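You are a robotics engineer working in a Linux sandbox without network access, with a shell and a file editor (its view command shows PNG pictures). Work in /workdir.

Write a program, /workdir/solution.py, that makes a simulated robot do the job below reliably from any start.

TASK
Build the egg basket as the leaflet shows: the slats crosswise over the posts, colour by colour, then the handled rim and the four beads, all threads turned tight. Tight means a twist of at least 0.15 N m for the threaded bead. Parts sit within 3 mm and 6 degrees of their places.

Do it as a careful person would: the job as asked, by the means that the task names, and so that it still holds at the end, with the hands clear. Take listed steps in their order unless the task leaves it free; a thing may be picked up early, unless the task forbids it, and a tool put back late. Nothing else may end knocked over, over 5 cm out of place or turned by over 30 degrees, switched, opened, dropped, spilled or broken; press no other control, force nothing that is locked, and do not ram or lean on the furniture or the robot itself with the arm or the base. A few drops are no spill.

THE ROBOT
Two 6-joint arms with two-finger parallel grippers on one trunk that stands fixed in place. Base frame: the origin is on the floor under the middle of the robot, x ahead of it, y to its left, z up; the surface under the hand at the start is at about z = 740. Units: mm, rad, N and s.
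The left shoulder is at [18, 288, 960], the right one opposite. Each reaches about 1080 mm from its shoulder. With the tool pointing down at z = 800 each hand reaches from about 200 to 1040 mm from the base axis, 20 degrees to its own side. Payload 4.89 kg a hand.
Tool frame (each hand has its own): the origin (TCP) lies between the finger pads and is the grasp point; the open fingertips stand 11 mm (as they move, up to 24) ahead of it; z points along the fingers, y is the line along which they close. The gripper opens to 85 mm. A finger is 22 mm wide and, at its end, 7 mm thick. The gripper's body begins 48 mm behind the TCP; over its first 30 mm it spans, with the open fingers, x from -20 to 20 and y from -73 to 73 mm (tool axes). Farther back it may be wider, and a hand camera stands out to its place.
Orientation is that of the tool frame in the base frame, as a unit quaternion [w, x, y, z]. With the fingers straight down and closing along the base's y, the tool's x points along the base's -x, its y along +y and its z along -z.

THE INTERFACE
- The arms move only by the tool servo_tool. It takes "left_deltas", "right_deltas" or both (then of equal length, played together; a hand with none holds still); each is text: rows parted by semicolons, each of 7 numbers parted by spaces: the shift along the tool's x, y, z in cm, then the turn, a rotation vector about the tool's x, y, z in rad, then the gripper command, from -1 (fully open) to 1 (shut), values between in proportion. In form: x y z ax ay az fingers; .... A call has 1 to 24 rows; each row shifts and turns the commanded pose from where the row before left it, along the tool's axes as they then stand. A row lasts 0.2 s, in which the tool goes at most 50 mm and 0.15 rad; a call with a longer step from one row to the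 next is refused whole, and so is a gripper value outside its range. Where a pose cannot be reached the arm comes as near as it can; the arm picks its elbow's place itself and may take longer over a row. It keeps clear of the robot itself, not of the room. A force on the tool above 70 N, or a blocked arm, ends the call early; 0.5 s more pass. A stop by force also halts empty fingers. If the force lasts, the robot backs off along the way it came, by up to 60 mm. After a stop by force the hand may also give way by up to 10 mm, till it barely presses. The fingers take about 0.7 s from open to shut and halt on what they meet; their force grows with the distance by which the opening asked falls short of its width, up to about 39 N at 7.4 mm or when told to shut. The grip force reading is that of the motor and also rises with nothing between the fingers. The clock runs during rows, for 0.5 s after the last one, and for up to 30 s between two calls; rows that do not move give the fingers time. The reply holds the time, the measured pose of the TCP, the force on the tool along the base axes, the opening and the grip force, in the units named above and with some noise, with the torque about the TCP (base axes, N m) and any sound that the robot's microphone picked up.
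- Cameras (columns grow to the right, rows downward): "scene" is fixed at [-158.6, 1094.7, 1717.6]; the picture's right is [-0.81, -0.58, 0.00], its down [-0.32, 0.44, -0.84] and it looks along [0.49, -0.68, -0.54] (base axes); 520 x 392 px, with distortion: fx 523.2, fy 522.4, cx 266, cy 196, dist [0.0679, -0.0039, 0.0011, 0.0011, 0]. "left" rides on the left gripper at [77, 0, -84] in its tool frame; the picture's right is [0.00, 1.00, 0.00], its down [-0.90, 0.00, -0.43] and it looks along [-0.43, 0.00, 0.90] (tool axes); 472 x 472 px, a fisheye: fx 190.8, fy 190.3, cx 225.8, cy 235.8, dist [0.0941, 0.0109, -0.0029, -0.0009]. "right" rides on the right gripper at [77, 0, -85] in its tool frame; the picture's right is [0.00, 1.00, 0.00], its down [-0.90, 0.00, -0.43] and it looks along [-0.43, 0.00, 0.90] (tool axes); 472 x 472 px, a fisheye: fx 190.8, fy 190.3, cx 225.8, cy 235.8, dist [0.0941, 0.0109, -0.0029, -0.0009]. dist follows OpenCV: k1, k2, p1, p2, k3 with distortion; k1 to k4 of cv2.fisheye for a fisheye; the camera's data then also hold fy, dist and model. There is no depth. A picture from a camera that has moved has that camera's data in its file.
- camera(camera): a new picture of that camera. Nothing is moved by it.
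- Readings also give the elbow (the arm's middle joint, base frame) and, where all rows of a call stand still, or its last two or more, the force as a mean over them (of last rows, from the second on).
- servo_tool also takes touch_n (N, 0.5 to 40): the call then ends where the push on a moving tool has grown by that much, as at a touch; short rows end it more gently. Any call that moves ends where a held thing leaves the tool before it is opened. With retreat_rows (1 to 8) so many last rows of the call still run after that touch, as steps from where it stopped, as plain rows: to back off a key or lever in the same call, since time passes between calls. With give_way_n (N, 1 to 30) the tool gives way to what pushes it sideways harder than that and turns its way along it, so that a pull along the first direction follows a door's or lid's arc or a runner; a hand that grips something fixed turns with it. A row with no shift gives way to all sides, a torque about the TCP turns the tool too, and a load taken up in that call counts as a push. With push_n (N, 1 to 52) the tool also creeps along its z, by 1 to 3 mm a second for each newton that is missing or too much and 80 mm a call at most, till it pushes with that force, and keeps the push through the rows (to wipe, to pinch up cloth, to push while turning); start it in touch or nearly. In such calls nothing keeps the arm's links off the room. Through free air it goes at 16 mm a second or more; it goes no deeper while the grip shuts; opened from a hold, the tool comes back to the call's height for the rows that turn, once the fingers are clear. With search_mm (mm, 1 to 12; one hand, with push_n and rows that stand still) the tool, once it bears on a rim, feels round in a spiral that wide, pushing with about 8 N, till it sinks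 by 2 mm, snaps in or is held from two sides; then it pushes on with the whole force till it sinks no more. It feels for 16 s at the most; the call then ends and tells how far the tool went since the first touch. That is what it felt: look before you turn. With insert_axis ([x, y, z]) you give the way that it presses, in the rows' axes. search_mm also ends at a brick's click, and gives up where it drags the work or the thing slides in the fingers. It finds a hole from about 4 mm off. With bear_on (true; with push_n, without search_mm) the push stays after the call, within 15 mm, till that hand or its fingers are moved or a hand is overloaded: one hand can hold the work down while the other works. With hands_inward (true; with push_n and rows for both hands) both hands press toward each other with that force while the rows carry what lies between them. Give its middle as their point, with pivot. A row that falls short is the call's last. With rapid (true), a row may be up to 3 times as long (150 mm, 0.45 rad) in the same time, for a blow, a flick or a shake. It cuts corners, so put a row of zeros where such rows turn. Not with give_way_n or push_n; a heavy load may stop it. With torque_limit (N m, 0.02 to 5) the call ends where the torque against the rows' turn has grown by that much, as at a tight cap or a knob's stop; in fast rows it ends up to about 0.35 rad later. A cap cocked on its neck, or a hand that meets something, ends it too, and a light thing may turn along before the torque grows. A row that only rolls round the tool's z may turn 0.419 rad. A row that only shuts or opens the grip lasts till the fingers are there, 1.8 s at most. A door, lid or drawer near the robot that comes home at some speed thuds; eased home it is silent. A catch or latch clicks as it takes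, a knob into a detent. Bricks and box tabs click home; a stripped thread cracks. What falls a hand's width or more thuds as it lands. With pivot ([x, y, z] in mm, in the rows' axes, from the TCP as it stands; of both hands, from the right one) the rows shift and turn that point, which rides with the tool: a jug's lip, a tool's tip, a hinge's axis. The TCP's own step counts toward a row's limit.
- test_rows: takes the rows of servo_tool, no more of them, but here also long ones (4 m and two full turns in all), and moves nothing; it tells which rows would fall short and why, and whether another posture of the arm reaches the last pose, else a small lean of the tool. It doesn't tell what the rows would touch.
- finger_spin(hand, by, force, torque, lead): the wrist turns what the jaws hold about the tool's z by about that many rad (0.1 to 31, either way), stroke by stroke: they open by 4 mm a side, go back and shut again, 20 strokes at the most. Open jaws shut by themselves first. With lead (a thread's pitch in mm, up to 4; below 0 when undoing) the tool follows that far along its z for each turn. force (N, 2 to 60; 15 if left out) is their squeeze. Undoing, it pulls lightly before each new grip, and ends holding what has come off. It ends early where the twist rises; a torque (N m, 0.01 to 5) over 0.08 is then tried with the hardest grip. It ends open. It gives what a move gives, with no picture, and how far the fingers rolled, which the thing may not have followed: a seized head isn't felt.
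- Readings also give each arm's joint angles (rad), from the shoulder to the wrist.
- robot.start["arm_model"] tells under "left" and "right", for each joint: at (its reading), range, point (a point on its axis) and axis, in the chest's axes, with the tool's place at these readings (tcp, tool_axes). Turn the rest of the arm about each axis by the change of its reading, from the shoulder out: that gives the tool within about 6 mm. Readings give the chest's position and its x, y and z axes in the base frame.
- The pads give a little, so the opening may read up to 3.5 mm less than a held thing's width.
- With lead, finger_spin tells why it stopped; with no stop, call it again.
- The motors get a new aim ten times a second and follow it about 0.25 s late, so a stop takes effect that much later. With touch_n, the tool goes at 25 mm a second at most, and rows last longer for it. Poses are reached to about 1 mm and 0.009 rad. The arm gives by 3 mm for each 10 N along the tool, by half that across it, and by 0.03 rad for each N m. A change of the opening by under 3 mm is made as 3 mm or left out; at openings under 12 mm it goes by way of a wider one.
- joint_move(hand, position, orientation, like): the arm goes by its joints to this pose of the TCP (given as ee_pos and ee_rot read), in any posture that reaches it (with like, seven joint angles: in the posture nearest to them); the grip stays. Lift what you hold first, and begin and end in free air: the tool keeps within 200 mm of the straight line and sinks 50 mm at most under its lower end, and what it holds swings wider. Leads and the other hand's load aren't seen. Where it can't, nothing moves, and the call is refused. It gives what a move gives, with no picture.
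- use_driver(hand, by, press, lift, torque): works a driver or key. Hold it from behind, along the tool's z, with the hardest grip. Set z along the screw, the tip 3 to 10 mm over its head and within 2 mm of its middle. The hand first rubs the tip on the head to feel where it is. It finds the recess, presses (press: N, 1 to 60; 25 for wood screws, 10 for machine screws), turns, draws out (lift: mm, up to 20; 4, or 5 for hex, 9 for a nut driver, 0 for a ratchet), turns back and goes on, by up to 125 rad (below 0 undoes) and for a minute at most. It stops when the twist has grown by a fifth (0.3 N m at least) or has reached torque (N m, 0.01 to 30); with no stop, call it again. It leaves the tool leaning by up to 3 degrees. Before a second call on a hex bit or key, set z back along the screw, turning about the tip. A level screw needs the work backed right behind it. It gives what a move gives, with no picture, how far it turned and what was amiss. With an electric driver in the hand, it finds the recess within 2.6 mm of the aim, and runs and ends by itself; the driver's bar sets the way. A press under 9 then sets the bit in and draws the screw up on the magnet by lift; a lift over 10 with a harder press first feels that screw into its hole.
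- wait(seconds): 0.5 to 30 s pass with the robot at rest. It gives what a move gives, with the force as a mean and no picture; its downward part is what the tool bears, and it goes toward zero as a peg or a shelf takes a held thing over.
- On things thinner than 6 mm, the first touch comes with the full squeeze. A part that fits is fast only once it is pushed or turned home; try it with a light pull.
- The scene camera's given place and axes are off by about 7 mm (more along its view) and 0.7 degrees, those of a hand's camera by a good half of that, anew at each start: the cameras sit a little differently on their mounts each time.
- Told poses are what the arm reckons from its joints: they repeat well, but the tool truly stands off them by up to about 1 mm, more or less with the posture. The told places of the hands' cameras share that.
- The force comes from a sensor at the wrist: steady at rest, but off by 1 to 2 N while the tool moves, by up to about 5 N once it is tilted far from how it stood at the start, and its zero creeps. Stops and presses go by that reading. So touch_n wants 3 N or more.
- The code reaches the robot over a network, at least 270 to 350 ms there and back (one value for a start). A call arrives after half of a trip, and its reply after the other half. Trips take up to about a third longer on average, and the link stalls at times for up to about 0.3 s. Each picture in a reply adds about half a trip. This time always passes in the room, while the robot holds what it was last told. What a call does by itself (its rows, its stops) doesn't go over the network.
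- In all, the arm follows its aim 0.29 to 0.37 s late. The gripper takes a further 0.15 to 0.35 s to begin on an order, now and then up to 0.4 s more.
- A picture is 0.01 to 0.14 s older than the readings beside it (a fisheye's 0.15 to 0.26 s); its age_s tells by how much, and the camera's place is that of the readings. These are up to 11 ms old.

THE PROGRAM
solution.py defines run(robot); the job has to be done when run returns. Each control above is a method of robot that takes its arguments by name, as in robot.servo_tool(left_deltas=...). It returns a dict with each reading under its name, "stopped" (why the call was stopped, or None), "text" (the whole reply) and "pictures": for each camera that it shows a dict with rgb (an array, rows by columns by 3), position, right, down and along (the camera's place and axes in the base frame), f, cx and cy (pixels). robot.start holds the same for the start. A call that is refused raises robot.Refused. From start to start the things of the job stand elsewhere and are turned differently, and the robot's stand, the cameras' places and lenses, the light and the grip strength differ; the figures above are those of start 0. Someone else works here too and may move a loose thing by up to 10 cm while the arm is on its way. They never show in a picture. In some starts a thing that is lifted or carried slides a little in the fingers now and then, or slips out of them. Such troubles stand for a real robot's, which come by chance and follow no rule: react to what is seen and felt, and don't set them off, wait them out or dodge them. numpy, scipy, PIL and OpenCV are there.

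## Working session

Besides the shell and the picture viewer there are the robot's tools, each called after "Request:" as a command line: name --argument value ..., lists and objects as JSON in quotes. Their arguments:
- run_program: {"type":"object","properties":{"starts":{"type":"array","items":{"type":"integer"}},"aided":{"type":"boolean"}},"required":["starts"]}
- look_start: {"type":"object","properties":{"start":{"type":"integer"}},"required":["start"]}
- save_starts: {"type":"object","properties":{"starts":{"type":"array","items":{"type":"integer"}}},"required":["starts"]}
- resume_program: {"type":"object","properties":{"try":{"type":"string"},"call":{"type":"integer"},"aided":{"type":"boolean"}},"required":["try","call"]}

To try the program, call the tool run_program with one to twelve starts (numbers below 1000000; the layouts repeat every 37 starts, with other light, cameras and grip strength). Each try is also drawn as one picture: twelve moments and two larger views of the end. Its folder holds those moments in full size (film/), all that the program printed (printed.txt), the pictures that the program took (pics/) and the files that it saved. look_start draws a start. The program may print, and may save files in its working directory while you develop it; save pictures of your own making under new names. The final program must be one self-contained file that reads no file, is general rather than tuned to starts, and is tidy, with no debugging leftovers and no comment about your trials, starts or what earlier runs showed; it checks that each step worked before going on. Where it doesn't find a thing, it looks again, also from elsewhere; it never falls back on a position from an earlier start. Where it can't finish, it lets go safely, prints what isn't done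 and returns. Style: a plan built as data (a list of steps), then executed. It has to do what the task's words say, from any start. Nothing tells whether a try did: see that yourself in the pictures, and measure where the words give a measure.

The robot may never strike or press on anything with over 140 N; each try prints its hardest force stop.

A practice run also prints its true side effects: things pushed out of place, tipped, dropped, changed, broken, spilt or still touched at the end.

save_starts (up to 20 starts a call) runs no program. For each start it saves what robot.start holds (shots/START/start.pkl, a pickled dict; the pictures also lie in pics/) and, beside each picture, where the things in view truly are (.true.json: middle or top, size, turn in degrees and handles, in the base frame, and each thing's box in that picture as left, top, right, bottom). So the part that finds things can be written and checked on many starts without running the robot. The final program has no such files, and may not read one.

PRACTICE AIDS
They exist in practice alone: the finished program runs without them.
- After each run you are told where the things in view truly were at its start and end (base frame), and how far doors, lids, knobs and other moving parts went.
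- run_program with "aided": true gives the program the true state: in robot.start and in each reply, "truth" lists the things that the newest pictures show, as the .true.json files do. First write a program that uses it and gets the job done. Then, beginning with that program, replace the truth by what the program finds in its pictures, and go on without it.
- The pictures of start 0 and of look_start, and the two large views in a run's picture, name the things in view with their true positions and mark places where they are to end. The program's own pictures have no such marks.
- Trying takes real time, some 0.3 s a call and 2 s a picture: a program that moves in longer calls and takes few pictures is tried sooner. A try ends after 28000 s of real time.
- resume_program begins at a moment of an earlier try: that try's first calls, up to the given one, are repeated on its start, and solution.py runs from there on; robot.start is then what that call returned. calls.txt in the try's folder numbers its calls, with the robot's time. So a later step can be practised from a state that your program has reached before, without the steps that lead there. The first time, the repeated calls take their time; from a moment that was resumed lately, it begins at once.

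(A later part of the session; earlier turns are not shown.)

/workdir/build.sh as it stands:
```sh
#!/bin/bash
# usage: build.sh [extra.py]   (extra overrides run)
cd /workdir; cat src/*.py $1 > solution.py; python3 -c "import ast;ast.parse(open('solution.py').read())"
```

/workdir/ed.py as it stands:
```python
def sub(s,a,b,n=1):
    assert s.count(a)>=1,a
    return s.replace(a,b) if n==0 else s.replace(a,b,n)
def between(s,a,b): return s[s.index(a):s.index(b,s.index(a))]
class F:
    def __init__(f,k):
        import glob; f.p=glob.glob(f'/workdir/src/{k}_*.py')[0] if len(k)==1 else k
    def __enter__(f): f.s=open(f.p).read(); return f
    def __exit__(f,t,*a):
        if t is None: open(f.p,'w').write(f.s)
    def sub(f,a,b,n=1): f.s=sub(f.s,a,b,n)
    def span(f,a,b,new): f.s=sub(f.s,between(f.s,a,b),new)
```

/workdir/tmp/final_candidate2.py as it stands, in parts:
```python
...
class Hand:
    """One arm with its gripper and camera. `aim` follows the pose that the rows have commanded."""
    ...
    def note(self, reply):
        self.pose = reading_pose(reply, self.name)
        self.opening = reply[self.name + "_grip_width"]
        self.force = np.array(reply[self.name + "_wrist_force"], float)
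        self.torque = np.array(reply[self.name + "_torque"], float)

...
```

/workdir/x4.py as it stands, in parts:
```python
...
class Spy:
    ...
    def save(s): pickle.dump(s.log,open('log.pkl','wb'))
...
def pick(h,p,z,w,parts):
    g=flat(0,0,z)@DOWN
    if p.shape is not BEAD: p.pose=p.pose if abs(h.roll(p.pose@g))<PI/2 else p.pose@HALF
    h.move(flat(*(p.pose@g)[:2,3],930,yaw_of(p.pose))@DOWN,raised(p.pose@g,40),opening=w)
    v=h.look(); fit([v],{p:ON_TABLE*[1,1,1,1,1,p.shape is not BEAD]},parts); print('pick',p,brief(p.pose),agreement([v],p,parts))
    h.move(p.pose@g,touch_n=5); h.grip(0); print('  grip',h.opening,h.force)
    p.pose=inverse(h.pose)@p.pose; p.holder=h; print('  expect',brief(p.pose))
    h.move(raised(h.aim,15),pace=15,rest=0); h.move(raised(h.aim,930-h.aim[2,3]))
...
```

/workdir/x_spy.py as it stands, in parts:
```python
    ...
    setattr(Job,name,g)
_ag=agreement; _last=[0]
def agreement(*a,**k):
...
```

```bash
cd /workdir && python3 - <<'E'
from ed import *
with F('d') as f: f.sub('        self.force = np.array(reply[self.name + "_wrist_force"], float)\n','')
with F('/workdir/x_spy.py') as f: f.sub("_ag=agreement;","_nt=Hand.note\ndef _note(h,r): _nt(h,r); h.force=np.array(r[h.name+'_wrist_force'],float)\nHand.note=_note\n_ag=agreement;")
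E
./build.sh && grep -n "\.force" solution.py; md5sum solution.py && cp solution.py tmp/final_candidate2.py && rm -rf tmp/src_v23 && cp -r src tmp/src_v23 && python3 -c "import solution; print(solution.run)"; python3 -c "print([(n,n%37) for n in (36,101,1004,2000,3005,4010,5012,6008,7010,8013,9010,10025)])"
```

```text
4cd9ee69d14b56c9efabd87550e8d5f3  solution.py
<function run at 0x7f37226cc680>
[(36, 36), (101, 27), (1004, 5), (2000, 2), (3005, 8), (4010, 14), (5012, 17), (6008, 14), (7010, 17), (8013, 21), (9010, 19), (10025, 35)]
```

Request:
run_program --starts '[36,101,1004,2000,3005,4010,5012,6008,7010,8013,9010,10025]'

```text
start 36: the program ran to its end; ended at 1194 s after 468 calls; force stops 0; side effects: none; picture: runs/029_start36/film.png
truly, at the start (base frame, mm): basket floor board middle [843.0, 14.0, 771.0], turned 162.0 degrees; basket slat middle [678.0, 113.0, 746.0], turned 42.0 degrees; basket slat middle [772.0, -288.0, 746.0], turned 51.0 degrees; basket slat middle [793.0, -102.0, 746.0], turned -5.0 degrees; basket slat middle [702.0, 273.0, 746.0], turned 0.0 degrees; basket slat middle [792.0, 217.0, 746.0], turned -2.0 degrees; basket slat middle [713.0, -160.0, 746.0], turned 7.0 degrees; handled basket rim middle [985.0, 215.0, 789.0], turned -78.0 degrees; threaded bead middle [917.0, -131.0, 752.0], turned 111.0 degrees; threaded bead middle [912.0, -240.0, 752.0], turned 31.0 degrees; threaded bead middle [988.0, -270.0, 752.0], turned -160.0 degrees; threaded bead middle [995.0, -102.0, 752.0], turned -161.0 degrees
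truly, at the end (base frame, mm): basket floor board middle [584.0, -43.0, 771.0], turned 178.0 degrees; basket slat middle [583.0, -96.0, 755.0], turned -2.0 degrees; basket slat middle [586.0, 8.0, 755.0], turned -2.0 degrees; basket slat middle [636.0, -45.0, 767.0], turned 88.0 degrees; basket slat middle [532.0, -41.0, 767.0], turned -92.0 degrees; basket slat middle [586.0, 8.0, 779.0], turned -2.0 degrees; basket slat middle [583.0, -95.0, 779.0], turned -2.0 degrees; handled basket rim middle [585.0, -44.0, 834.0], turned -2.0 degrees; threaded bead middle [635.0, -97.0, 805.0], turned 178.0 degrees; threaded bead middle [534.0, 10.0, 805.0], turned -35.0 degrees; threaded bead middle [531.0, -94.0, 805.0], turned -129.0 degrees; threaded bead middle [638.0, 7.0, 805.0], turned 58.0 degrees
The basket is built and all four beads are tight.

start 101: the program ran to its end; ended at 1191 s after 458 calls; force stops 0; side effects: none; picture: runs/029_start101/film.png
truly, at the start (base frame, mm): basket floor board middle [645.0, 5.0, 771.0], turned 17.0 degrees; basket slat middle [632.0, 135.0, 746.0], turned -7.0 degrees; basket slat middle [641.0, -229.0, 746.0], turned 174.0 degrees; basket slat middle [596.0, -124.0, 746.0], turned 13.0 degrees; basket slat middle [642.0, 295.0, 746.0], turned -149.0 degrees; basket slat middle [621.0, 196.0, 746.0], turned -12.0 degrees; basket slat middle [645.0, -186.0, 746.0], turned -2.0 degrees; handled basket rim middle [820.0, 213.0, 789.0], turned -86.0 degrees; threaded bead middle [857.0, 19.0, 752.0], turned 51.0 degrees; threaded bead middle [869.0, -57.0, 752.0], turned 116.0 degrees; threaded bead middle [770.0, -196.0, 752.0], turned -126.0 degrees; threaded bead middle [799.0, -33.0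, 752.0], turned -98.0 degrees
truly, at the end (base frame, mm): basket floor board middle [575.0, 15.0, 771.0], turned -3.0 degrees; basket slat middle [577.0, 67.0, 755.0], turned -2.0 degrees; basket slat middle [573.0, -37.0, 755.0], turned 177.0 degrees; basket slat middle [627.0, 12.0, 767.0], turned 87.0 degrees; basket slat middle [523.0, 17.0, 767.0], turned 87.0 degrees; basket slat middle [577.0, 67.0, 779.0], turned -3.0 degrees; basket slat middle [573.0, -37.0, 779.0], turned -3.0 degrees; handled basket rim middle [575.0, 14.0, 834.0], turned -2.0 degrees; threaded bead middle [629.0, 64.0, 805.0], turned -29.0 degrees; threaded bead middle [521.0, -35.0, 805.0], turned 114.0 degrees; threaded bead middle [625.0, -39.0, 805.0], turned -64.0 degrees; threaded bead middle [525.0, 69.0, 805.0], turned -134.0 degrees
lay the first pink slat: the left arm did not get through: stopped in row 9 (left hand): the held thing left the tool; the commanded pose is now the measured one
put on the handled rim: the white rim is not where it was
The basket is built and all four beads are tight.

start 1004: the program ran to its end; ended at 1091 s after 408 calls; force stops 0; side effects: none; picture: runs/029_start1004/film.png
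truly, at the start (base frame, mm): basket floor board middle [885.0, 59.0, 771.0], turned 180.0 degrees; basket slat middle [685.0, 90.0, 746.0], turned 155.0 degrees; basket slat middle [726.0, -311.0, 746.0], turned 9.0 degrees; basket slat middle [656.0, -122.0, 746.0], turned -24.0 degrees; basket slat middle [654.0, 289.0, 746.0], turned 11.0 degrees; basket slat middle [784.0, 235.0, 746.0], turned -3.0 degrees; basket slat middle [767.0, -224.0, 746.0], turned 6.0 degrees; handled basket rim middle [959.0, 236.0, 789.0], turned 76.0 degrees; threaded bead middle [907.0, -73.0, 752.0], turned 12.0 degrees; threaded bead middle [836.0, -97.0, 752.0], turned 99.0 degrees; threaded bead middle [757.0, -136.0, 752.0], turned -8.0 degrees; threaded bead middle [907.0, -177.0, 752.0], turned -157.0 degrees
truly, at the end (base frame, mm): basket floor board middle [509.0, 13.0, 771.0], turned 179.0 degrees; basket slat middle [509.0, -39.0, 755.0], turned 179.0 degrees; basket slat middle [510.0, 65.0, 755.0], turned -1.0 degrees; basket slat middle [560.0, 12.0, 767.0], turned 89.0 degrees; basket slat middle [457.0, 14.0, 767.0], turned -91.0 degrees; basket slat middle [509.0, 65.0, 779.0], turned -1.0 degrees; basket slat middle [508.0, -39.0, 779.0], turned -1.0 degrees; handled basket rim middle [508.0, 13.0, 834.0], turned -1.0 degrees; threaded bead middle [456.0, -39.0, 805.0], turned 44.0 degrees; threaded bead middle [560.0, -40.0, 805.0], turned 176.0 degrees; threaded bead middle [457.0, 65.0, 805.0], turned -66.0 degrees; threaded bead middle [561.0, 64.0, 805.0], turned 100.0 degrees; pincushion middle [763.0, 640.0, 758.0], turned 90.0 degrees
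The basket is built and all four beads are tight.

start 2000: the program ran to its end; ended at 1129 s after 422 calls; force stops 0; side effects: none; picture: runs/029_start2000/film.png
truly, at the start (base frame, mm): basket floor board middle [888.0, 37.0, 771.0], turned -173.0 degrees; basket slat middle [609.0, 75.0, 746.0], turned 80.0 degrees; basket slat middle [697.0, -318.0, 746.0], turned -127.0 degrees; basket slat middle [714.0, -105.0, 746.0], turned 155.0 degrees; basket slat middle [690.0, 310.0, 746.0], turned 145.0 degrees; basket slat middle [712.0, 162.0, 746.0], turned -19.0 degrees; basket slat middle [779.0, -218.0, 746.0], turned -6.0 degrees; handled basket rim middle [906.0, 264.0, 789.0], turned -86.0 degrees; threaded bead middle [818.0, -80.0, 752.0], turned 161.0 degrees; threaded bead middle [899.0, -118.0, 752.0], turned -107.0 degrees; threaded bead middle [935.0, -232.0, 752.0], turned 150.0 degrees; threaded bead middle [951.0, -77.0, 752.0], turned -66.0 degrees
truly, at the end (base frame, mm): basket floor board middle [482.0, -2.0, 771.0], turned 178.0 degrees; basket slat middle [480.0, -53.0, 755.0], turned -2.0 degrees; basket slat middle [485.0, 51.0, 755.0], turned 178.0 degrees; basket slat middle [534.0, -4.0, 767.0], turned -92.0 degrees; basket slat middle [430.0, 0.0, 767.0], turned 88.0 degrees; basket slat middle [484.0, 50.0, 779.0], turned -2.0 degrees; basket slat middle [481.0, -53.0, 779.0], turned -2.0 degrees; handled basket rim middle [483.0, -2.0, 834.0], turned -2.0 degrees; threaded bead middle [432.0, 52.0, 805.0], turned 91.0 degrees; threaded bead middle [536.0, 49.0, 805.0], turned 145.0 degrees; threaded bead middle [533.0, -55.0, 805.0], turned -134.0 degrees; threaded bead middle [429.0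, -52.0, 805.0], turned -30.0 degrees
lay the first yellow slat: the yellow slat is not where it was
The basket is built and all four beads are tight.

start 3005: the program ran to its end; ended at 1174 s after 454 calls; force stops 0; side effects: none; picture: runs/029_start3005/film.png
truly, at the start (base frame, mm): basket floor board middle [715.0, 21.0, 771.0], turned -79.0 degrees; basket slat middle [754.0, 140.0, 746.0], turned 12.0 degrees; basket slat middle [760.0, -222.0, 746.0], turned 177.0 degrees; basket slat middle [717.0, -97.0, 746.0], turned 3.0 degrees; basket slat middle [689.0, 285.0, 746.0], turned -1.0 degrees; basket slat middle [736.0, 222.0, 746.0], turned -4.0 degrees; basket slat middle [806.0, -147.0, 746.0], turned 10.0 degrees; handled basket rim middle [913.0, 222.0, 789.0], turned -78.0 degrees; threaded bead middle [923.0, -46.0, 752.0], turned -63.0 degrees; threaded bead middle [895.0, -221.0, 752.0], turned 75.0 degrees; threaded bead middle [807.0, -318.0, 752.0], turned 132.0 degrees; threaded bead middle [891.0, -91.0, 752.0], turned 90.0 degrees
truly, at the end (base frame, mm): basket floor board middle [570.0, 13.0, 771.0], turned -3.0 degrees; basket slat middle [573.0, 65.0, 755.0], turned -4.0 degrees; basket slat middle [567.0, -39.0, 755.0], turned 176.0 degrees; basket slat middle [622.0, 10.0, 767.0], turned 87.0 degrees; basket slat middle [518.0, 16.0, 767.0], turned -93.0 degrees; basket slat middle [572.0, 65.0, 779.0], turned -3.0 degrees; basket slat middle [566.0, -38.0, 779.0], turned -3.0 degrees; handled basket rim middle [570.0, 13.0, 834.0], turned -3.0 degrees; threaded bead middle [515.0, -36.0, 805.0], turned -45.0 degrees; threaded bead middle [619.0, -42.0, 805.0], turned 142.0 degrees;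 threaded bead middle [521.0, 68.0, 805.0], turned 68.0 degrees; threaded bead middle [625.0, 62.0, 805.0], turned -21.0 degrees; pincushion middle [763.0, 640.0, 758.0], turned 90.0 degrees
lay the second yellow slat: the right arm did not get through: stopped in row 8 (right hand): the held thing left the tool; the commanded pose is now the measured one
The basket is built and all four beads are tight.

start 4010: the program ran to its end; ended at 1117 s after 425 calls; force stops 0; side effects: none; picture: runs/029_start4010/film.png
truly, at the start (base frame, mm): basket floor board middle [748.0, -27.0, 771.0], turned 47.0 degrees; basket slat middle [790.0, 115.0, 746.0], turned 7.0 degrees; basket slat middle [690.0, -325.0, 746.0], turned 175.0 degrees; basket slat middle [771.0, -184.0, 746.0], turned 6.0 degrees; basket slat middle [856.0, 262.0, 746.0], turned 110.0 degrees; basket slat middle [668.0, 196.0, 746.0], turned 101.0 degrees; basket slat middle [738.0, -243.0, 746.0], turned -9.0 degrees; handled basket rim middle [982.0, 246.0, 789.0], turned 171.0 degrees; threaded bead middle [896.0, -7.0, 752.0], turned 15.0 degrees; threaded bead middle [930.0, -233.0, 752.0], turned -84.0 degrees; threaded bead middle [902.0, -140.0, 752.0], turned 66.0 degrees; threaded bead middle [872.0, -228.0, 752.0], turned -91.0 degrees
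truly, at the end (base frame, mm): basket floor board middle [646.0, -20.0, 771.0], turned -1.0 degrees; basket slat middle [645.0, -72.0, 755.0], turned -2.0 degrees; basket slat middle [648.0, 33.0, 755.0], turned 179.0 degrees; basket slat middle [594.0, -18.0, 767.0], turned 89.0 degrees; basket slat middle [698.0, -20.0, 767.0], turned 89.0 degrees; basket slat middle [644.0, -71.0, 779.0], turned 179.0 degrees; basket slat middle [647.0, 33.0, 779.0], turned -1.0 degrees; handled basket rim middle [645.0, -19.0, 834.0], turned 179.0 degrees; threaded bead middle [593.0, -70.0, 805.0], turned 43.0 degrees; threaded bead middle [697.0, -73.0, 805.0], turned -11.0 degrees; threaded bead middle [699.0, 31.0, 805.0], turned -42.0 degrees; threaded bead middle [595.0, 34.0, 805.0], turned -149.0 degrees
The basket is built and all four beads are tight.

start 5012: the program ran to its end; ended at 1060 s after 406 calls; force stops 0; side effects: none; picture: runs/029_start5012/film.png
truly, at the start (base frame, mm): basket floor board middle [775.0, 47.0, 771.0], turned -92.0 degrees; basket slat middle [843.0, 160.0, 746.0], turned -11.0 degrees; basket slat middle [624.0, -240.0, 746.0], turned 105.0 degrees; basket slat middle [785.0, -73.0, 746.0], turned -16.0 degrees; basket slat middle [764.0, 301.0, 746.0], turned -10.0 degrees; basket slat middle [607.0, 141.0, 746.0], turned 12.0 degrees; basket slat middle [773.0, -143.0, 746.0], turned 12.0 degrees; handled basket rim middle [1000.0, 241.0, 789.0], turned -84.0 degrees; threaded bead middle [958.0, -62.0, 752.0], turned -97.0 degrees; threaded bead middle [791.0, -218.0, 752.0], turned -87.0 degrees; threaded bead middle [893.0, -178.0, 752.0], turned 44.0 degrees; threaded bead middle [885.0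, -109.0, 752.0], turned -36.0 degrees
truly, at the end (base frame, mm): basket floor board middle [586.0, -3.0, 771.0], turned 179.0 degrees; basket slat middle [587.0, 49.0, 755.0], turned -1.0 degrees; basket slat middle [585.0, -55.0, 755.0], turned 179.0 degrees; basket slat middle [638.0, -4.0, 767.0], turned 89.0 degrees; basket slat middle [534.0, -2.0, 767.0], turned -91.0 degrees; basket slat middle [586.0, 49.0, 779.0], turned -1.0 degrees; basket slat middle [584.0, -55.0, 779.0], turned -1.0 degrees; handled basket rim middle [586.0, -3.0, 834.0], turned -1.0 degrees; threaded bead middle [533.0, -54.0, 805.0], turned -76.0 degrees; threaded bead middle [535.0, 50.0, 805.0], turned -154.0 degrees; threaded bead middle [637.0, -56.0, 805.0], turned 119.0 degrees; threaded bead middle [639.0, 48.0, 805.0], turned -143.0 degrees
The basket is built and all four beads are tight.

start 6008: the program ran to its end; ended at 1189 s after 462 calls; force stops 0; side effects: none; picture: runs/029_start6008/film.png
truly, at the start (base frame, mm): basket floor board middle [748.0, -27.0, 771.0], turned 47.0 degrees; basket slat middle [790.0, 115.0, 746.0], turned 7.0 degrees; basket slat middle [690.0, -326.0, 746.0], turned 175.0 degrees; basket slat middle [771.0, -184.0, 746.0], turned 6.0 degrees; basket slat middle [856.0, 262.0, 746.0], turned 110.0 degrees; basket slat middle [669.0, 196.0, 746.0], turned 101.0 degrees; basket slat middle [738.0, -244.0, 746.0], turned -9.0 degrees; handled basket rim middle [982.0, 245.0, 789.0], turned 171.0 degrees; threaded bead middle [896.0, -7.0, 752.0], turned 15.0 degrees; threaded bead middle [930.0, -233.0, 752.0], turned -84.0 degrees; threaded bead middle [902.0, -140.0, 752.0], turned 66.0 degrees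; threaded bead middle [872.0, -228.0, 752.0], turned -91.0 degrees
truly, at the end (base frame, mm): basket floor board middle [583.0, -9.0, 771.0], turned -1.0 degrees; basket slat middle [582.0, -61.0, 755.0], turned -1.0 degrees; basket slat middle [584.0, 43.0, 755.0], turned 179.0 degrees; basket slat middle [530.0, -9.0, 767.0], turned 89.0 degrees; basket slat middle [634.0, -11.0, 767.0], turned 89.0 degrees; basket slat middle [582.0, -62.0, 779.0], turned 179.0 degrees; basket slat middle [583.0, 42.0, 779.0], turned -1.0 degrees; handled basket rim middle [583.0, -10.0, 834.0], turned 179.0 degrees; threaded bead middle [530.0, -60.0, 805.0], turned 15.0 degrees; threaded bead middle [634.0, -62.0, 805.0], turned -5.0 degrees; threaded bead middle [635.0, 42.0, 805.0], turned -36.0 degrees; threaded bead middle [531.0, 44.0, 805.0], turned -153.0 degrees; pincushion middle [813.0, 590.0, 758.0], turned 90.0 degrees
put on the handled rim: the left arm did not get through: stopped in row 7 (left hand): the held thing left the tool; the commanded pose is now the measured one
The basket is built and all four beads are tight.

start 7010: the program ran to its end; ended at 1150 s after 453 calls; force stops 0; side effects: none; picture: runs/029_start7010/film.png
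truly, at the start (base frame, mm): basket floor board middle [775.0, 47.0, 771.0], turned -92.0 degrees; basket slat middle [843.0, 160.0, 746.0], turned -11.0 degrees; basket slat middle [624.0, -240.0, 746.0], turned 105.0 degrees; basket slat middle [785.0, -73.0, 746.0], turned -16.0 degrees; basket slat middle [764.0, 301.0, 746.0], turned -10.0 degrees; basket slat middle [607.0, 141.0, 746.0], turned 12.0 degrees; basket slat middle [773.0, -143.0, 746.0], turned 12.0 degrees; handled basket rim middle [1000.0, 241.0, 789.0], turned -84.0 degrees; threaded bead middle [958.0, -62.0, 752.0], turned -97.0 degrees; threaded bead middle [791.0, -218.0, 752.0], turned -87.0 degrees; threaded bead middle [893.0, -178.0, 752.0], turned 44.0 degrees; threaded bead middle [885.0, -109.0, 752.0], turned -36.0 degrees
truly, at the end (base frame, mm): basket floor board middle [588.0, -7.0, 771.0], turned 179.0 degrees; basket slat middle [590.0, 45.0, 755.0], turned -2.0 degrees; basket slat middle [587.0, -59.0, 755.0], turned 179.0 degrees; basket slat middle [640.0, -8.0, 767.0], turned 89.0 degrees; basket slat middle [536.0, -6.0, 767.0], turned -92.0 degrees; basket slat middle [589.0, 45.0, 779.0], turned -2.0 degrees; basket slat middle [586.0, -59.0, 779.0], turned -1.0 degrees; handled basket rim middle [588.0, -7.0, 834.0], turned -2.0 degrees; threaded bead middle [535.0, -57.0, 805.0], turned -71.0 degrees; threaded bead middle [537.0, 46.0, 805.0], turned -138.0 degrees; threaded bead middle [639.0, -60.0, 805.0], turned 120.0 degrees; threaded bead middle [641.0, 44.0, 805.0], turned -143.0 degrees
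lay the first green slat: the left arm did not get through: stopped in row 9 (left hand): the held thing left the tool; the commanded pose is now the measured one
The basket is built and all four beads are tight.

start 8013: the program ran to its end; ended at 1096 s after 421 calls; force stops 0; side effects: none; picture: runs/029_start8013/film.png
truly, at the start (base frame, mm): basket floor board middle [699.0, -76.0, 771.0], turned -159.0 degrees; basket slat middle [742.0, 43.0, 746.0], turned 6.0 degrees; basket slat middle [650.0, -360.0, 746.0], turned -21.0 degrees; basket slat middle [833.0, -213.0, 746.0], turned 5.0 degrees; basket slat middle [690.0, 192.0, 746.0], turned -143.0 degrees; basket slat middle [875.0, -31.0, 746.0], turned 24.0 degrees; basket slat middle [641.0, -240.0, 746.0], turned -23.0 degrees; handled basket rim middle [905.0, 147.0, 789.0], turned -95.0 degrees; threaded bead middle [894.0, -115.0, 752.0], turned -16.0 degrees; threaded bead middle [883.0, -289.0, 752.0], turned -41.0 degrees; threaded bead middle [787.0, -379.0, 752.0], turned 130.0 degrees; threaded bead middle [937.0, -226.0, 752.0], turned 72.0 degrees
truly, at the end (base frame, mm): basket floor board middle [569.0, 1.0, 771.0], turned 179.0 degrees; basket slat middle [568.0, -51.0, 755.0], turned -1.0 degrees; basket slat middle [570.0, 53.0, 755.0], turned -1.0 degrees; basket slat middle [517.0, 2.0, 767.0], turned 89.0 degrees; basket slat middle [621.0, -1.0, 767.0], turned 89.0 degrees; basket slat middle [568.0, -51.0, 779.0], turned -1.0 degrees; basket slat middle [570.0, 53.0, 779.0], turned -1.0 degrees; handled basket rim middle [569.0, 1.0, 834.0], turned -1.0 degrees; threaded bead middle [516.0, -50.0, 805.0], turned 11.0 degrees; threaded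 bead middle [620.0, -53.0, 805.0], turned 33.0 degrees; threaded bead middle [518.0, 54.0, 805.0], turned 75.0 degrees; threaded bead middle [622.0, 51.0, 805.0], turned -34.0 degrees
lay the second pink slat: the pink slat is not where it was
The basket is built and all four beads are tight.

start 9010: the program ran to its end; ended at 1040 s after 379 calls; force stops 0; side effects: none; picture: runs/029_start9010/film.png
truly, at the start (base frame, mm): basket floor board middle [689.0, 13.0, 771.0], turned 87.0 degrees; basket slat middle [598.0, 154.0, 746.0], turned -7.0 degrees; basket slat middle [638.0, -316.0, 746.0], turned -32.0 degrees; basket slat middle [509.0, 13.0, 746.0], turned 26.0 degrees; basket slat middle [522.0, 223.0, 746.0], turned -26.0 degrees; basket slat middle [701.0, 208.0, 746.0], turned 96.0 degrees; basket slat middle [616.0, -204.0, 746.0], turned -18.0 degrees; handled basket rim middle [810.0, 221.0, 789.0], turned -87.0 degrees; threaded bead middle [718.0, -126.0, 752.0], turned 159.0 degrees; threaded bead middle [778.0, -191.0, 752.0], turned 70.0 degrees; threaded bead middle [772.0, -257.0, 752.0], turned 151.0 degrees; threaded bead middle [795.0, -94.0, 752.0], turned 172.0 degrees
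truly, at the end (base frame, mm): basket floor board middle [691.0, 18.0, 771.0], turned -3.0 degrees; basket slat middle [694.0, 70.0, 755.0], turned -4.0 degrees; basket slat middle [688.0, -33.0, 755.0], turned -3.0 degrees; basket slat middle [743.0, 15.0, 767.0], turned 87.0 degrees; basket slat middle [639.0, 22.0, 767.0], turned -93.0 degrees; basket slat middle [688.0, -33.0, 779.0], turned 177.0 degrees; basket slat middle [693.0, 71.0, 779.0], turned -3.0 degrees; handled basket rim middle [691.0, 18.0, 834.0], turned -3.0 degrees; threaded bead middle [746.0, 68.0, 805.0], turned 68.0 degrees; threaded bead middle [740.0, -36.0, 805.0], turned 139.0 degrees; threaded bead middle [642.0, 73.0, 805.0], turned 75.0 degrees; threaded bead middle [636.0, -31.0, 805.0], turned -160.0 degrees
The basket is built and all four beads are tight.

start 10025: the program ran to its end; ended at 1214 s after 455 calls; force stops 0; side effects: none; picture: runs/029_start10025/film.png
truly, at the start (base frame, mm): basket floor board middle [763.0, -30.0, 771.0], turned -124.0 degrees; basket slat middle [801.0, 107.0, 746.0], turned 5.0 degrees; basket slat middle [656.0, -297.0, 746.0], turned -173.0 degrees; basket slat middle [821.0, -182.0, 746.0], turned -6.0 degrees; basket slat middle [751.0, 249.0, 746.0], turned -152.0 degrees; basket slat middle [772.0, 153.0, 746.0], turned -1.0 degrees; basket slat middle [895.0, -249.0, 746.0], turned 2.0 degrees; handled basket rim middle [957.0, 169.0, 789.0], turned -81.0 degrees; threaded bead middle [909.0, -121.0, 752.0], turned -156.0 degrees; threaded bead middle [930.0, -174.0, 752.0], turned 97.0 degrees; threaded bead middle [971.0, -343.0, 752.0], turned 48.0 degrees; threaded bead middle [984.0,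 -114.0, 752.0], turned 180.0 degrees
truly, at the end (base frame, mm): basket floor board middle [594.0, 4.0, 771.0], turned 178.0 degrees; basket slat middle [592.0, -48.0, 755.0], turned -2.0 degrees; basket slat middle [595.0, 56.0, 755.0], turned 178.0 degrees; basket slat middle [646.0, 2.0, 767.0], turned 88.0 degrees; basket slat middle [542.0, 6.0, 767.0], turned 88.0 degrees; basket slat middle [596.0, 56.0, 779.0], turned -2.0 degrees; basket slat middle [593.0, -48.0, 779.0], turned -2.0 degrees; handled basket rim middle [594.0, 3.0, 834.0], turned -2.0 degrees; threaded bead middle [647.0, 54.0, 805.0], turned 101.0 degrees; threaded bead middle [645.0, -50.0, 805.0], turned 165.0 degrees; threaded bead middle [543.0, 57.0, 805.0], turned -15.0 degrees; threaded bead middle [541.0, -47.0, 805.0], turned -178.0 degrees
The basket is built and all four beads are tight.
```

View /workdir/runs/029_start36/film.png

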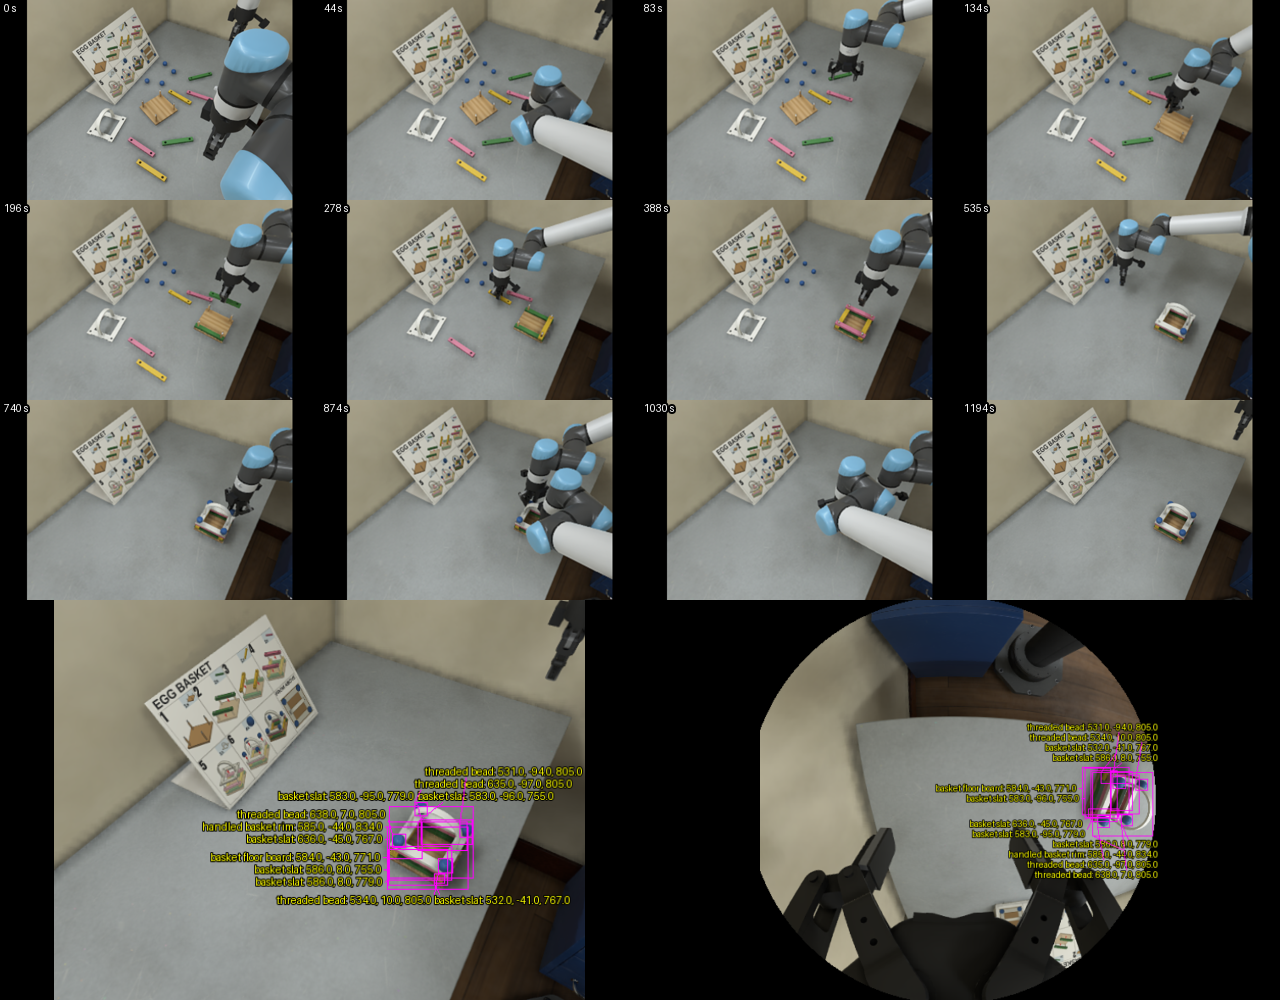

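```bash
cd /workdir; ls runs/029_start36 runs/029_start36/film; ls runs/029_start36/pics | tail -5; head -5 runs/029_start36/calls.txt; python3 - <<'E'
from PIL import Image
import glob
print(Image.open(sorted(glob.glob('/workdir/runs/029_start36/film/*'))[-1]).size)
E
```

```text
runs/029_start36:
calls.txt
film
film.png
pics
printed.txt
solution.py

runs/029_start36/film:
00_0s.png
01_44s.png
02_83s.png
03_134s.png
04_196s.png
05_278s.png
06_388s.png
07_535s.png
08_740s.png
09_874s.png
10_1030s.png
11_1194s.png
514_left.png
517_right.json
517_right.png
519_right.json
519_right.png
1 2.5 s servo_tool
2 4.7 s servo_tool
3 5.3 s camera
4 8.1 s servo_tool
5 8.5 s camera
(640, 400)
```

```bash
cd /workdir && python3 - <<'E'
from PIL import Image, ImageDraw
import glob
def sheet(dirs,out,pick):
    W,H=480,300; im=Image.new('RGB',(W*4,H*3))
    for k,d in enumerate(dirs):
        t=Image.open(pick(d)).convert('RGB'); t.thumbnail((W,H),Image.LANCZOS); ImageDraw.Draw(t).text((4,4),d.split('_')[-1],fill='red'); im.paste(t,(k%4*W,k//4*H))
    im.save(out)
sheet(sorted(glob.glob('runs/029_*')),'tmp/ends029.png',lambda d:sorted(glob.glob(d+'/film/*.png'))[-1])
# leaflets from the program's own leaning survey pictures
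W=400; im=Image.new('RGB',(W*4,300*3))
for k,d in enumerate(sorted(glob.glob('runs/024_*'))):
    f=[p for p in sorted(glob.glob(d+'/pics/*_right.png')) if '000_' not in p][2]
    t=Image.open(f).convert('RGB').rotate(180).crop((96,40,376,250)).resize((400,300),Image.LANCZOS); ImageDraw.Draw(t).text((4,4),d.split('_')[-1],fill='red'); im.paste(t,(k%4*W,k//4*300))
im.save('tmp/leaf024.png')
E
```

```text
(no output)
```

View /workdir/tmp/ends029.png

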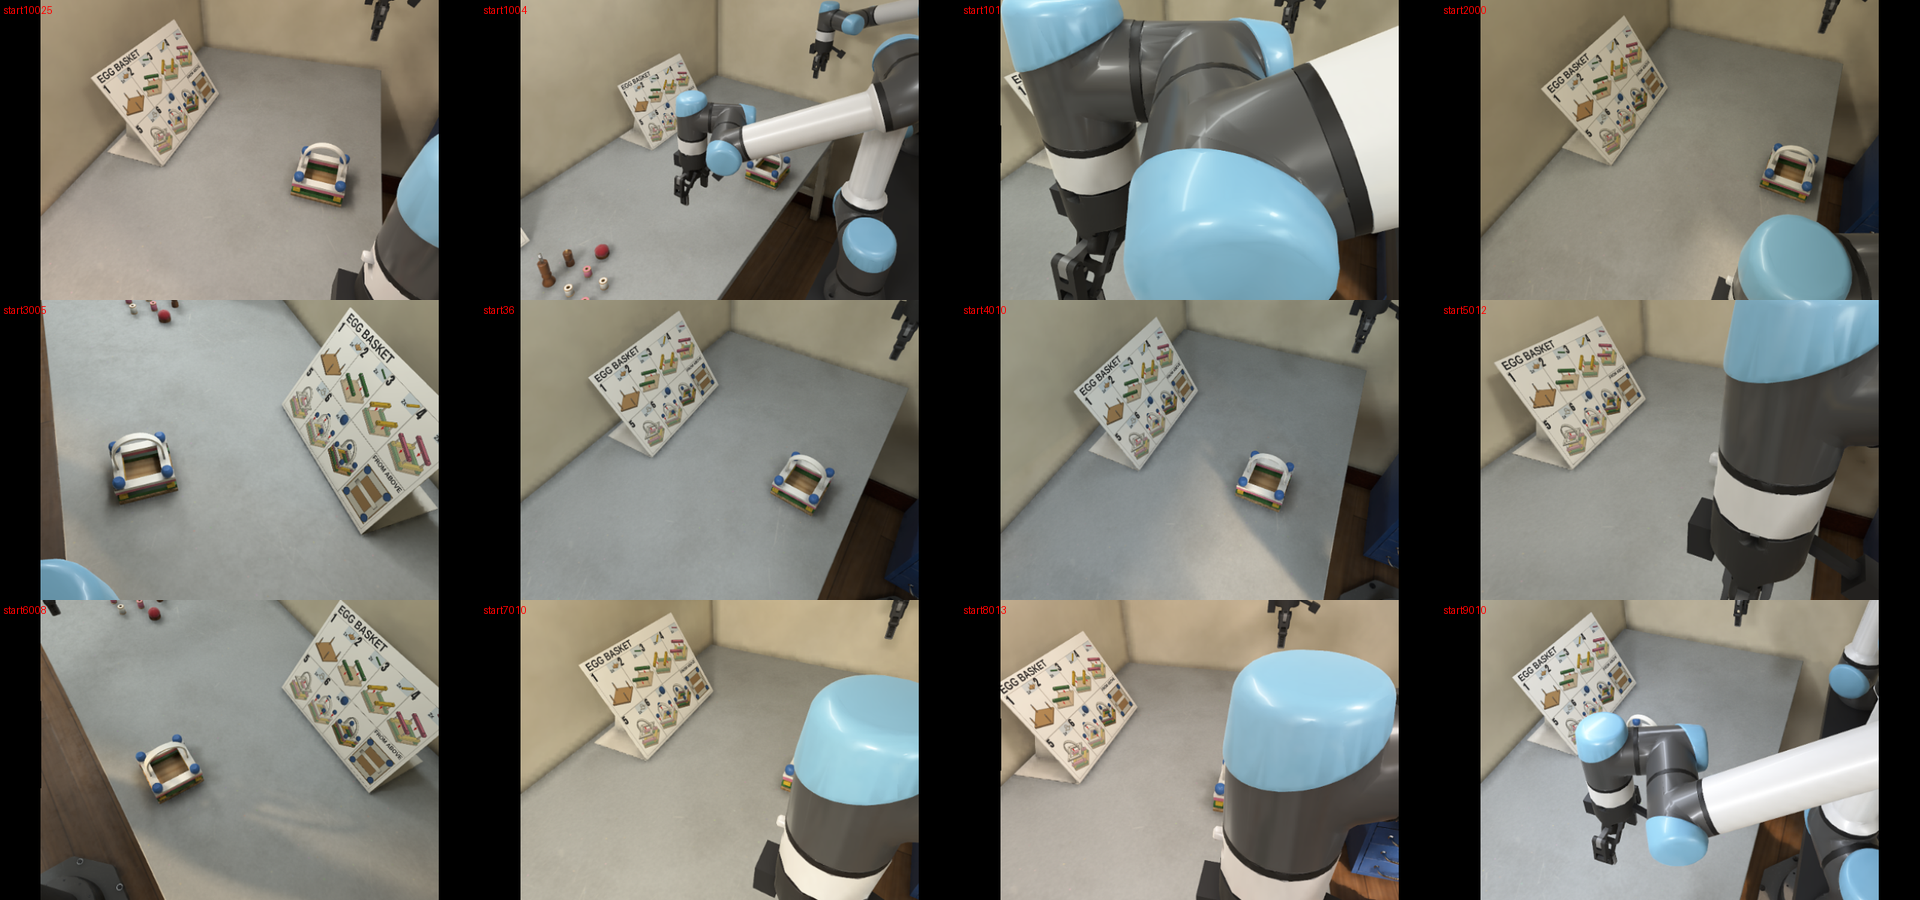

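View /workdir/tmp/leaf024.png

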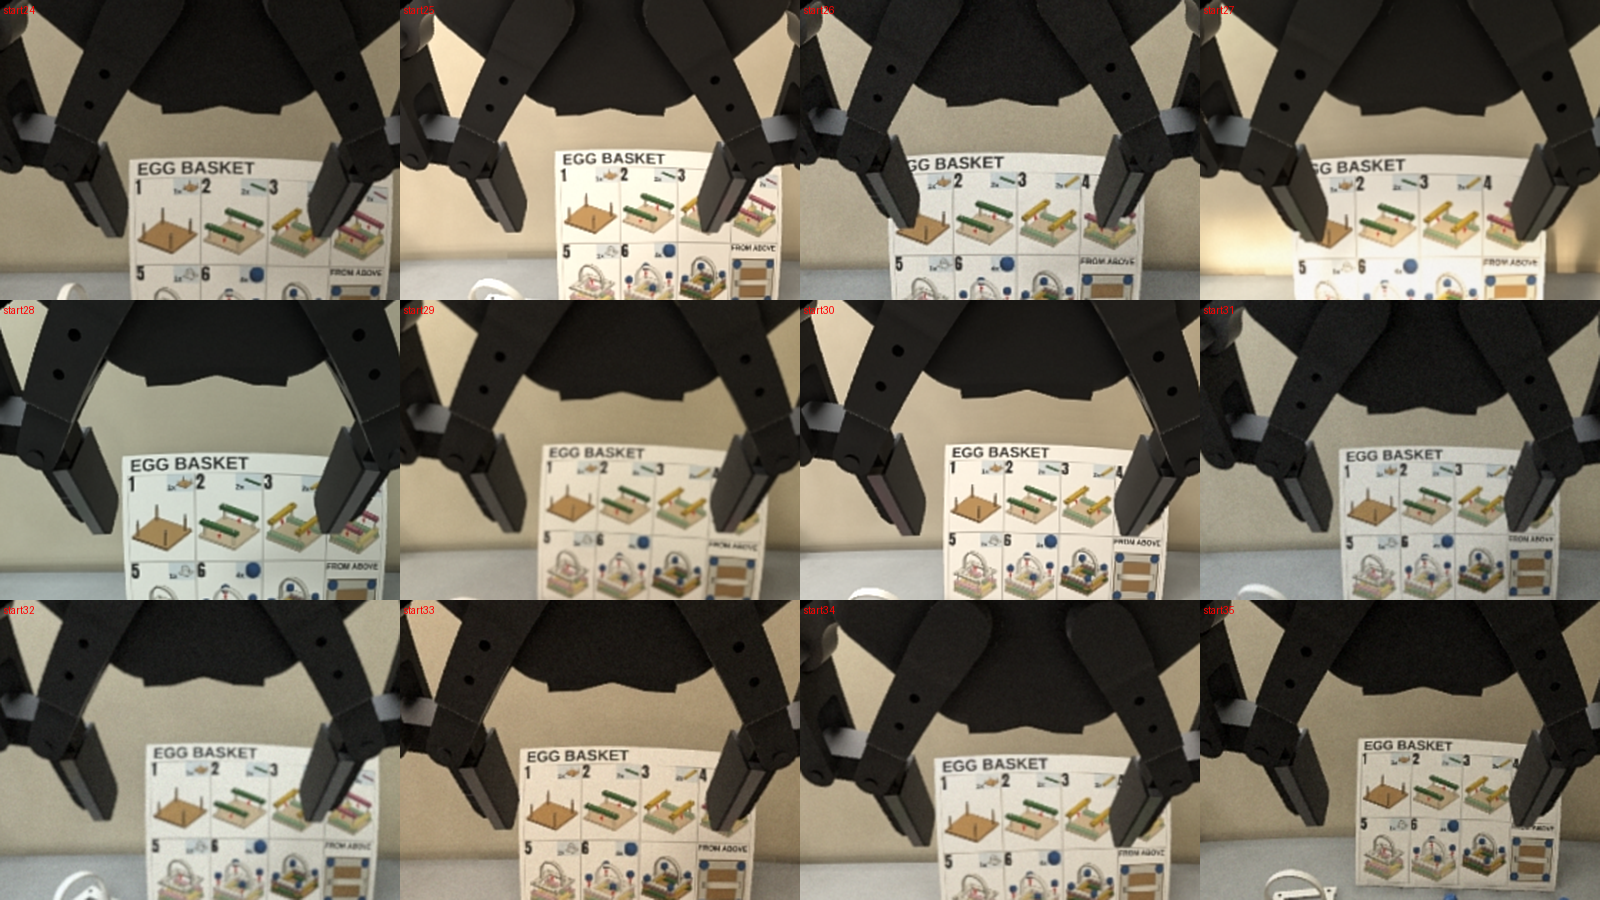

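```bash
cd /workdir && python3 - <<'E'
from PIL import Image, ImageDraw
import glob, numpy as np
W=330; im=Image.new('RGB',(W*4,W*3))
for k,d in enumerate(sorted(glob.glob('runs/029_*'))):
    f=sorted(glob.glob(d+'/pics/*_right.png'),key=lambda p:int(p.split('/')[-1].split('_')[0]))[-2]
    t=Image.open(f).convert('RGB').rotate(180).crop((110,150,380,420)).resize((W,W),Image.LANCZOS); ImageDraw.Draw(t).text((4,4),d.split('_')[-1],fill='red'); im.paste(t,(k%4*W,k//4*W))
im.save('tmp/hand029.png')
T={36:[(584,-43,178),(583,-96),(586,8),(636,-45),(532,-41),(586,8),(583,-95),(585,-44),(635,-97),(534,10),(531,-94),(638,7)],
101:[(575,15,-3),(577,67),(573,-37),(627,12),(523,17),(577,67),(573,-37),(575,14),(629,64),(521,-35),(625,-39),(525,69)],
1004:[(509,13,179),(509,-39),(510,65),(560,12),(457,14),(509,65),(508,-39),(508,13),(456,-39),(560,-40),(457,65),(561,64)],
2000:[(482,-2,178),(480,-53),(485,51),(534,-4),(430,0),(484,50),(481,-53),(483,-2),(432,52),(536,49),(533,-55),(429,-52)],
3005:[(570,13,-3),(573,65),(567,-39),(622,10),(518,16),(572,65),(566,-38),(570,13),(515,-36),(619,-42),(521,68),(625,62)],
4010:[(646,-20,-1),(645,-72),(648,33),(594,-18),(698,-20),(644,-71),(647,33),(645,-19),(593,-70),(697,-73),(699,31),(595,34)],
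5012:[(586,-3,179),(587,49),(585,-55),(638,-4),(534,-2),(586,49),(584,-55),(586,-3),(533,-54),(535,50),(637,-56),(639,48)],
6008:[(583,-9,-1),(582,-61),(584,43),(530,-9),(634,-11),(582,-62),(583,42),(583,-10),(530,-60),(634,-62),(635,42),(531,44)],
7010:[(588,-7,179),(590,45),(587,-59),(640,-8),(536,-6),(589,45),(586,-59),(588,-7),(535,-57),(537,46),(639,-60),(641,44)],
8013:[(569,1,179),(568,-51),(570,53),(517,2),(621,-1),(568,-51),(570,53),(569,1),(516,-50),(620,-53),(518,54),(622,51)],
9010:[(691,18,-3),(694,70),(688,-33),(743,15),(639,22),(688,-33),(693,71),(691,18),(746,68),(740,-36),(642,73),(636,-31)],
10025:[(594,4,178),(592,-48),(595,56),(646,2),(542,6),(596,56),(593,-48),(594,3),(647,54),(645,-50),(543,57),(541,-47)]}
want=np.array([(0,52)]*2+[(52,0)]*2+[(0,52)]*2+[(0,0)]+[(52,52)]*4)
for s,v in T.items():
    x,y,a=v[0]; a=np.radians(a); R=np.array([[np.cos(a),-np.sin(a)],[np.sin(a),np.cos(a)]])
    print(s,'worst offset %.1f mm'%np.linalg.norm(np.abs((np.array(v[1:])-(x,y))@R)-want,axis=1).max())
E
md5sum solution.py runs/029_start36/solution.py
```

```text
36 worst offset 1.4 mm
101 worst offset 1.0 mm
1004 worst offset 1.3 mm
2000 worst offset 1.6 mm
3005 worst offset 1.6 mm
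4010 worst offset 1.5 mm
5012 worst offset 1.1 mm
6008 worst offset 1.5 mm
7010 worst offset 1.1 mm
8013 worst offset 1.1 mm
9010 worst offset 1.3 mm
10025 worst offset 1.2 mm
4cd9ee69d14b56c9efabd87550e8d5f3  solution.py
4cd9ee69d14b56c9efabd87550e8d5f3  runs/029_start36/solution.py
```

View /workdir/tmp/hand029.png

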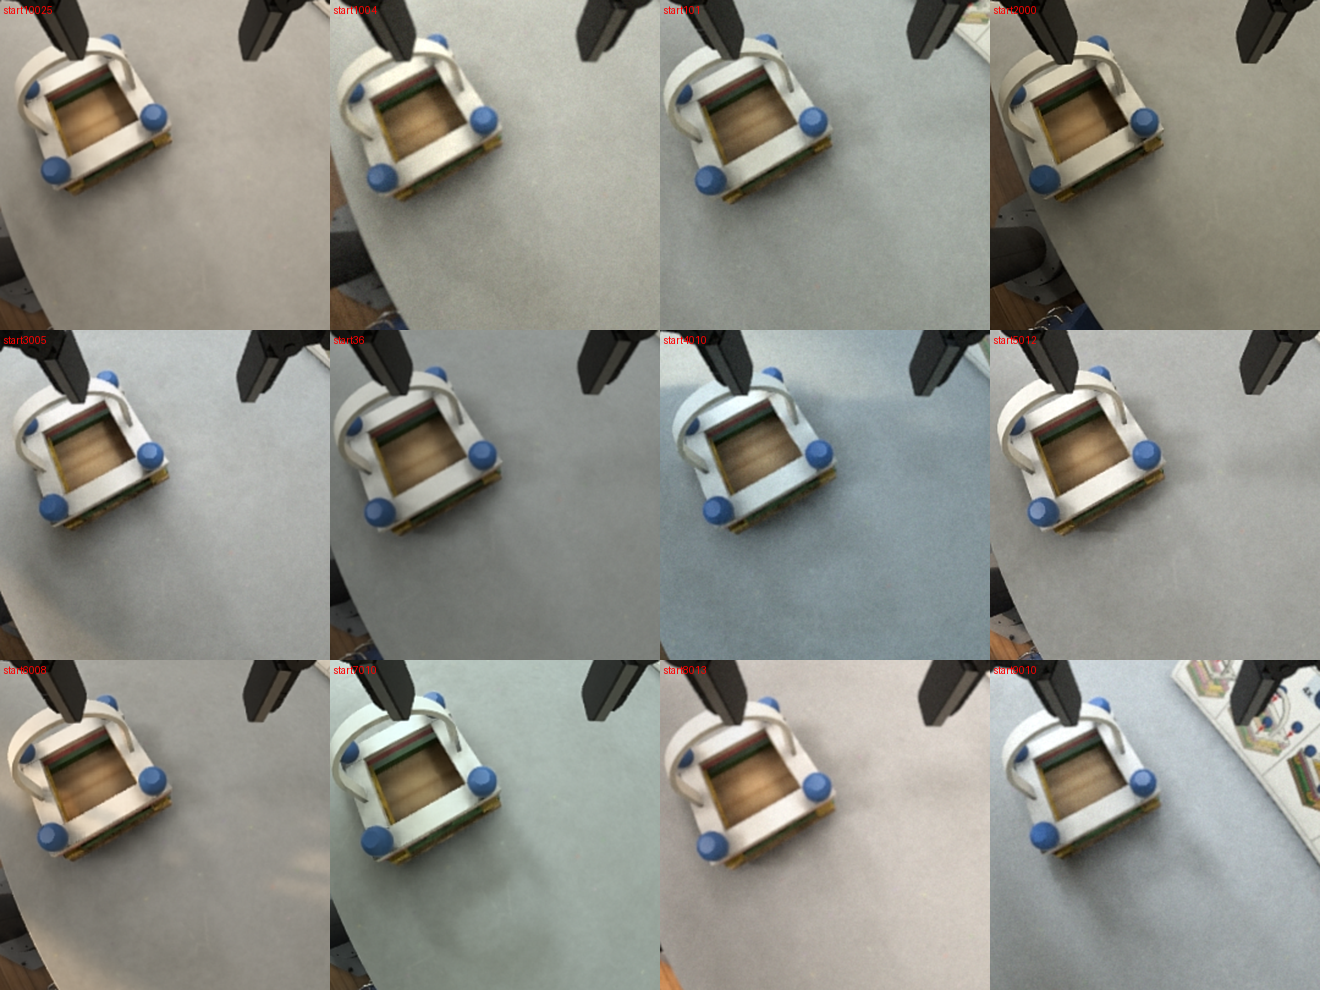

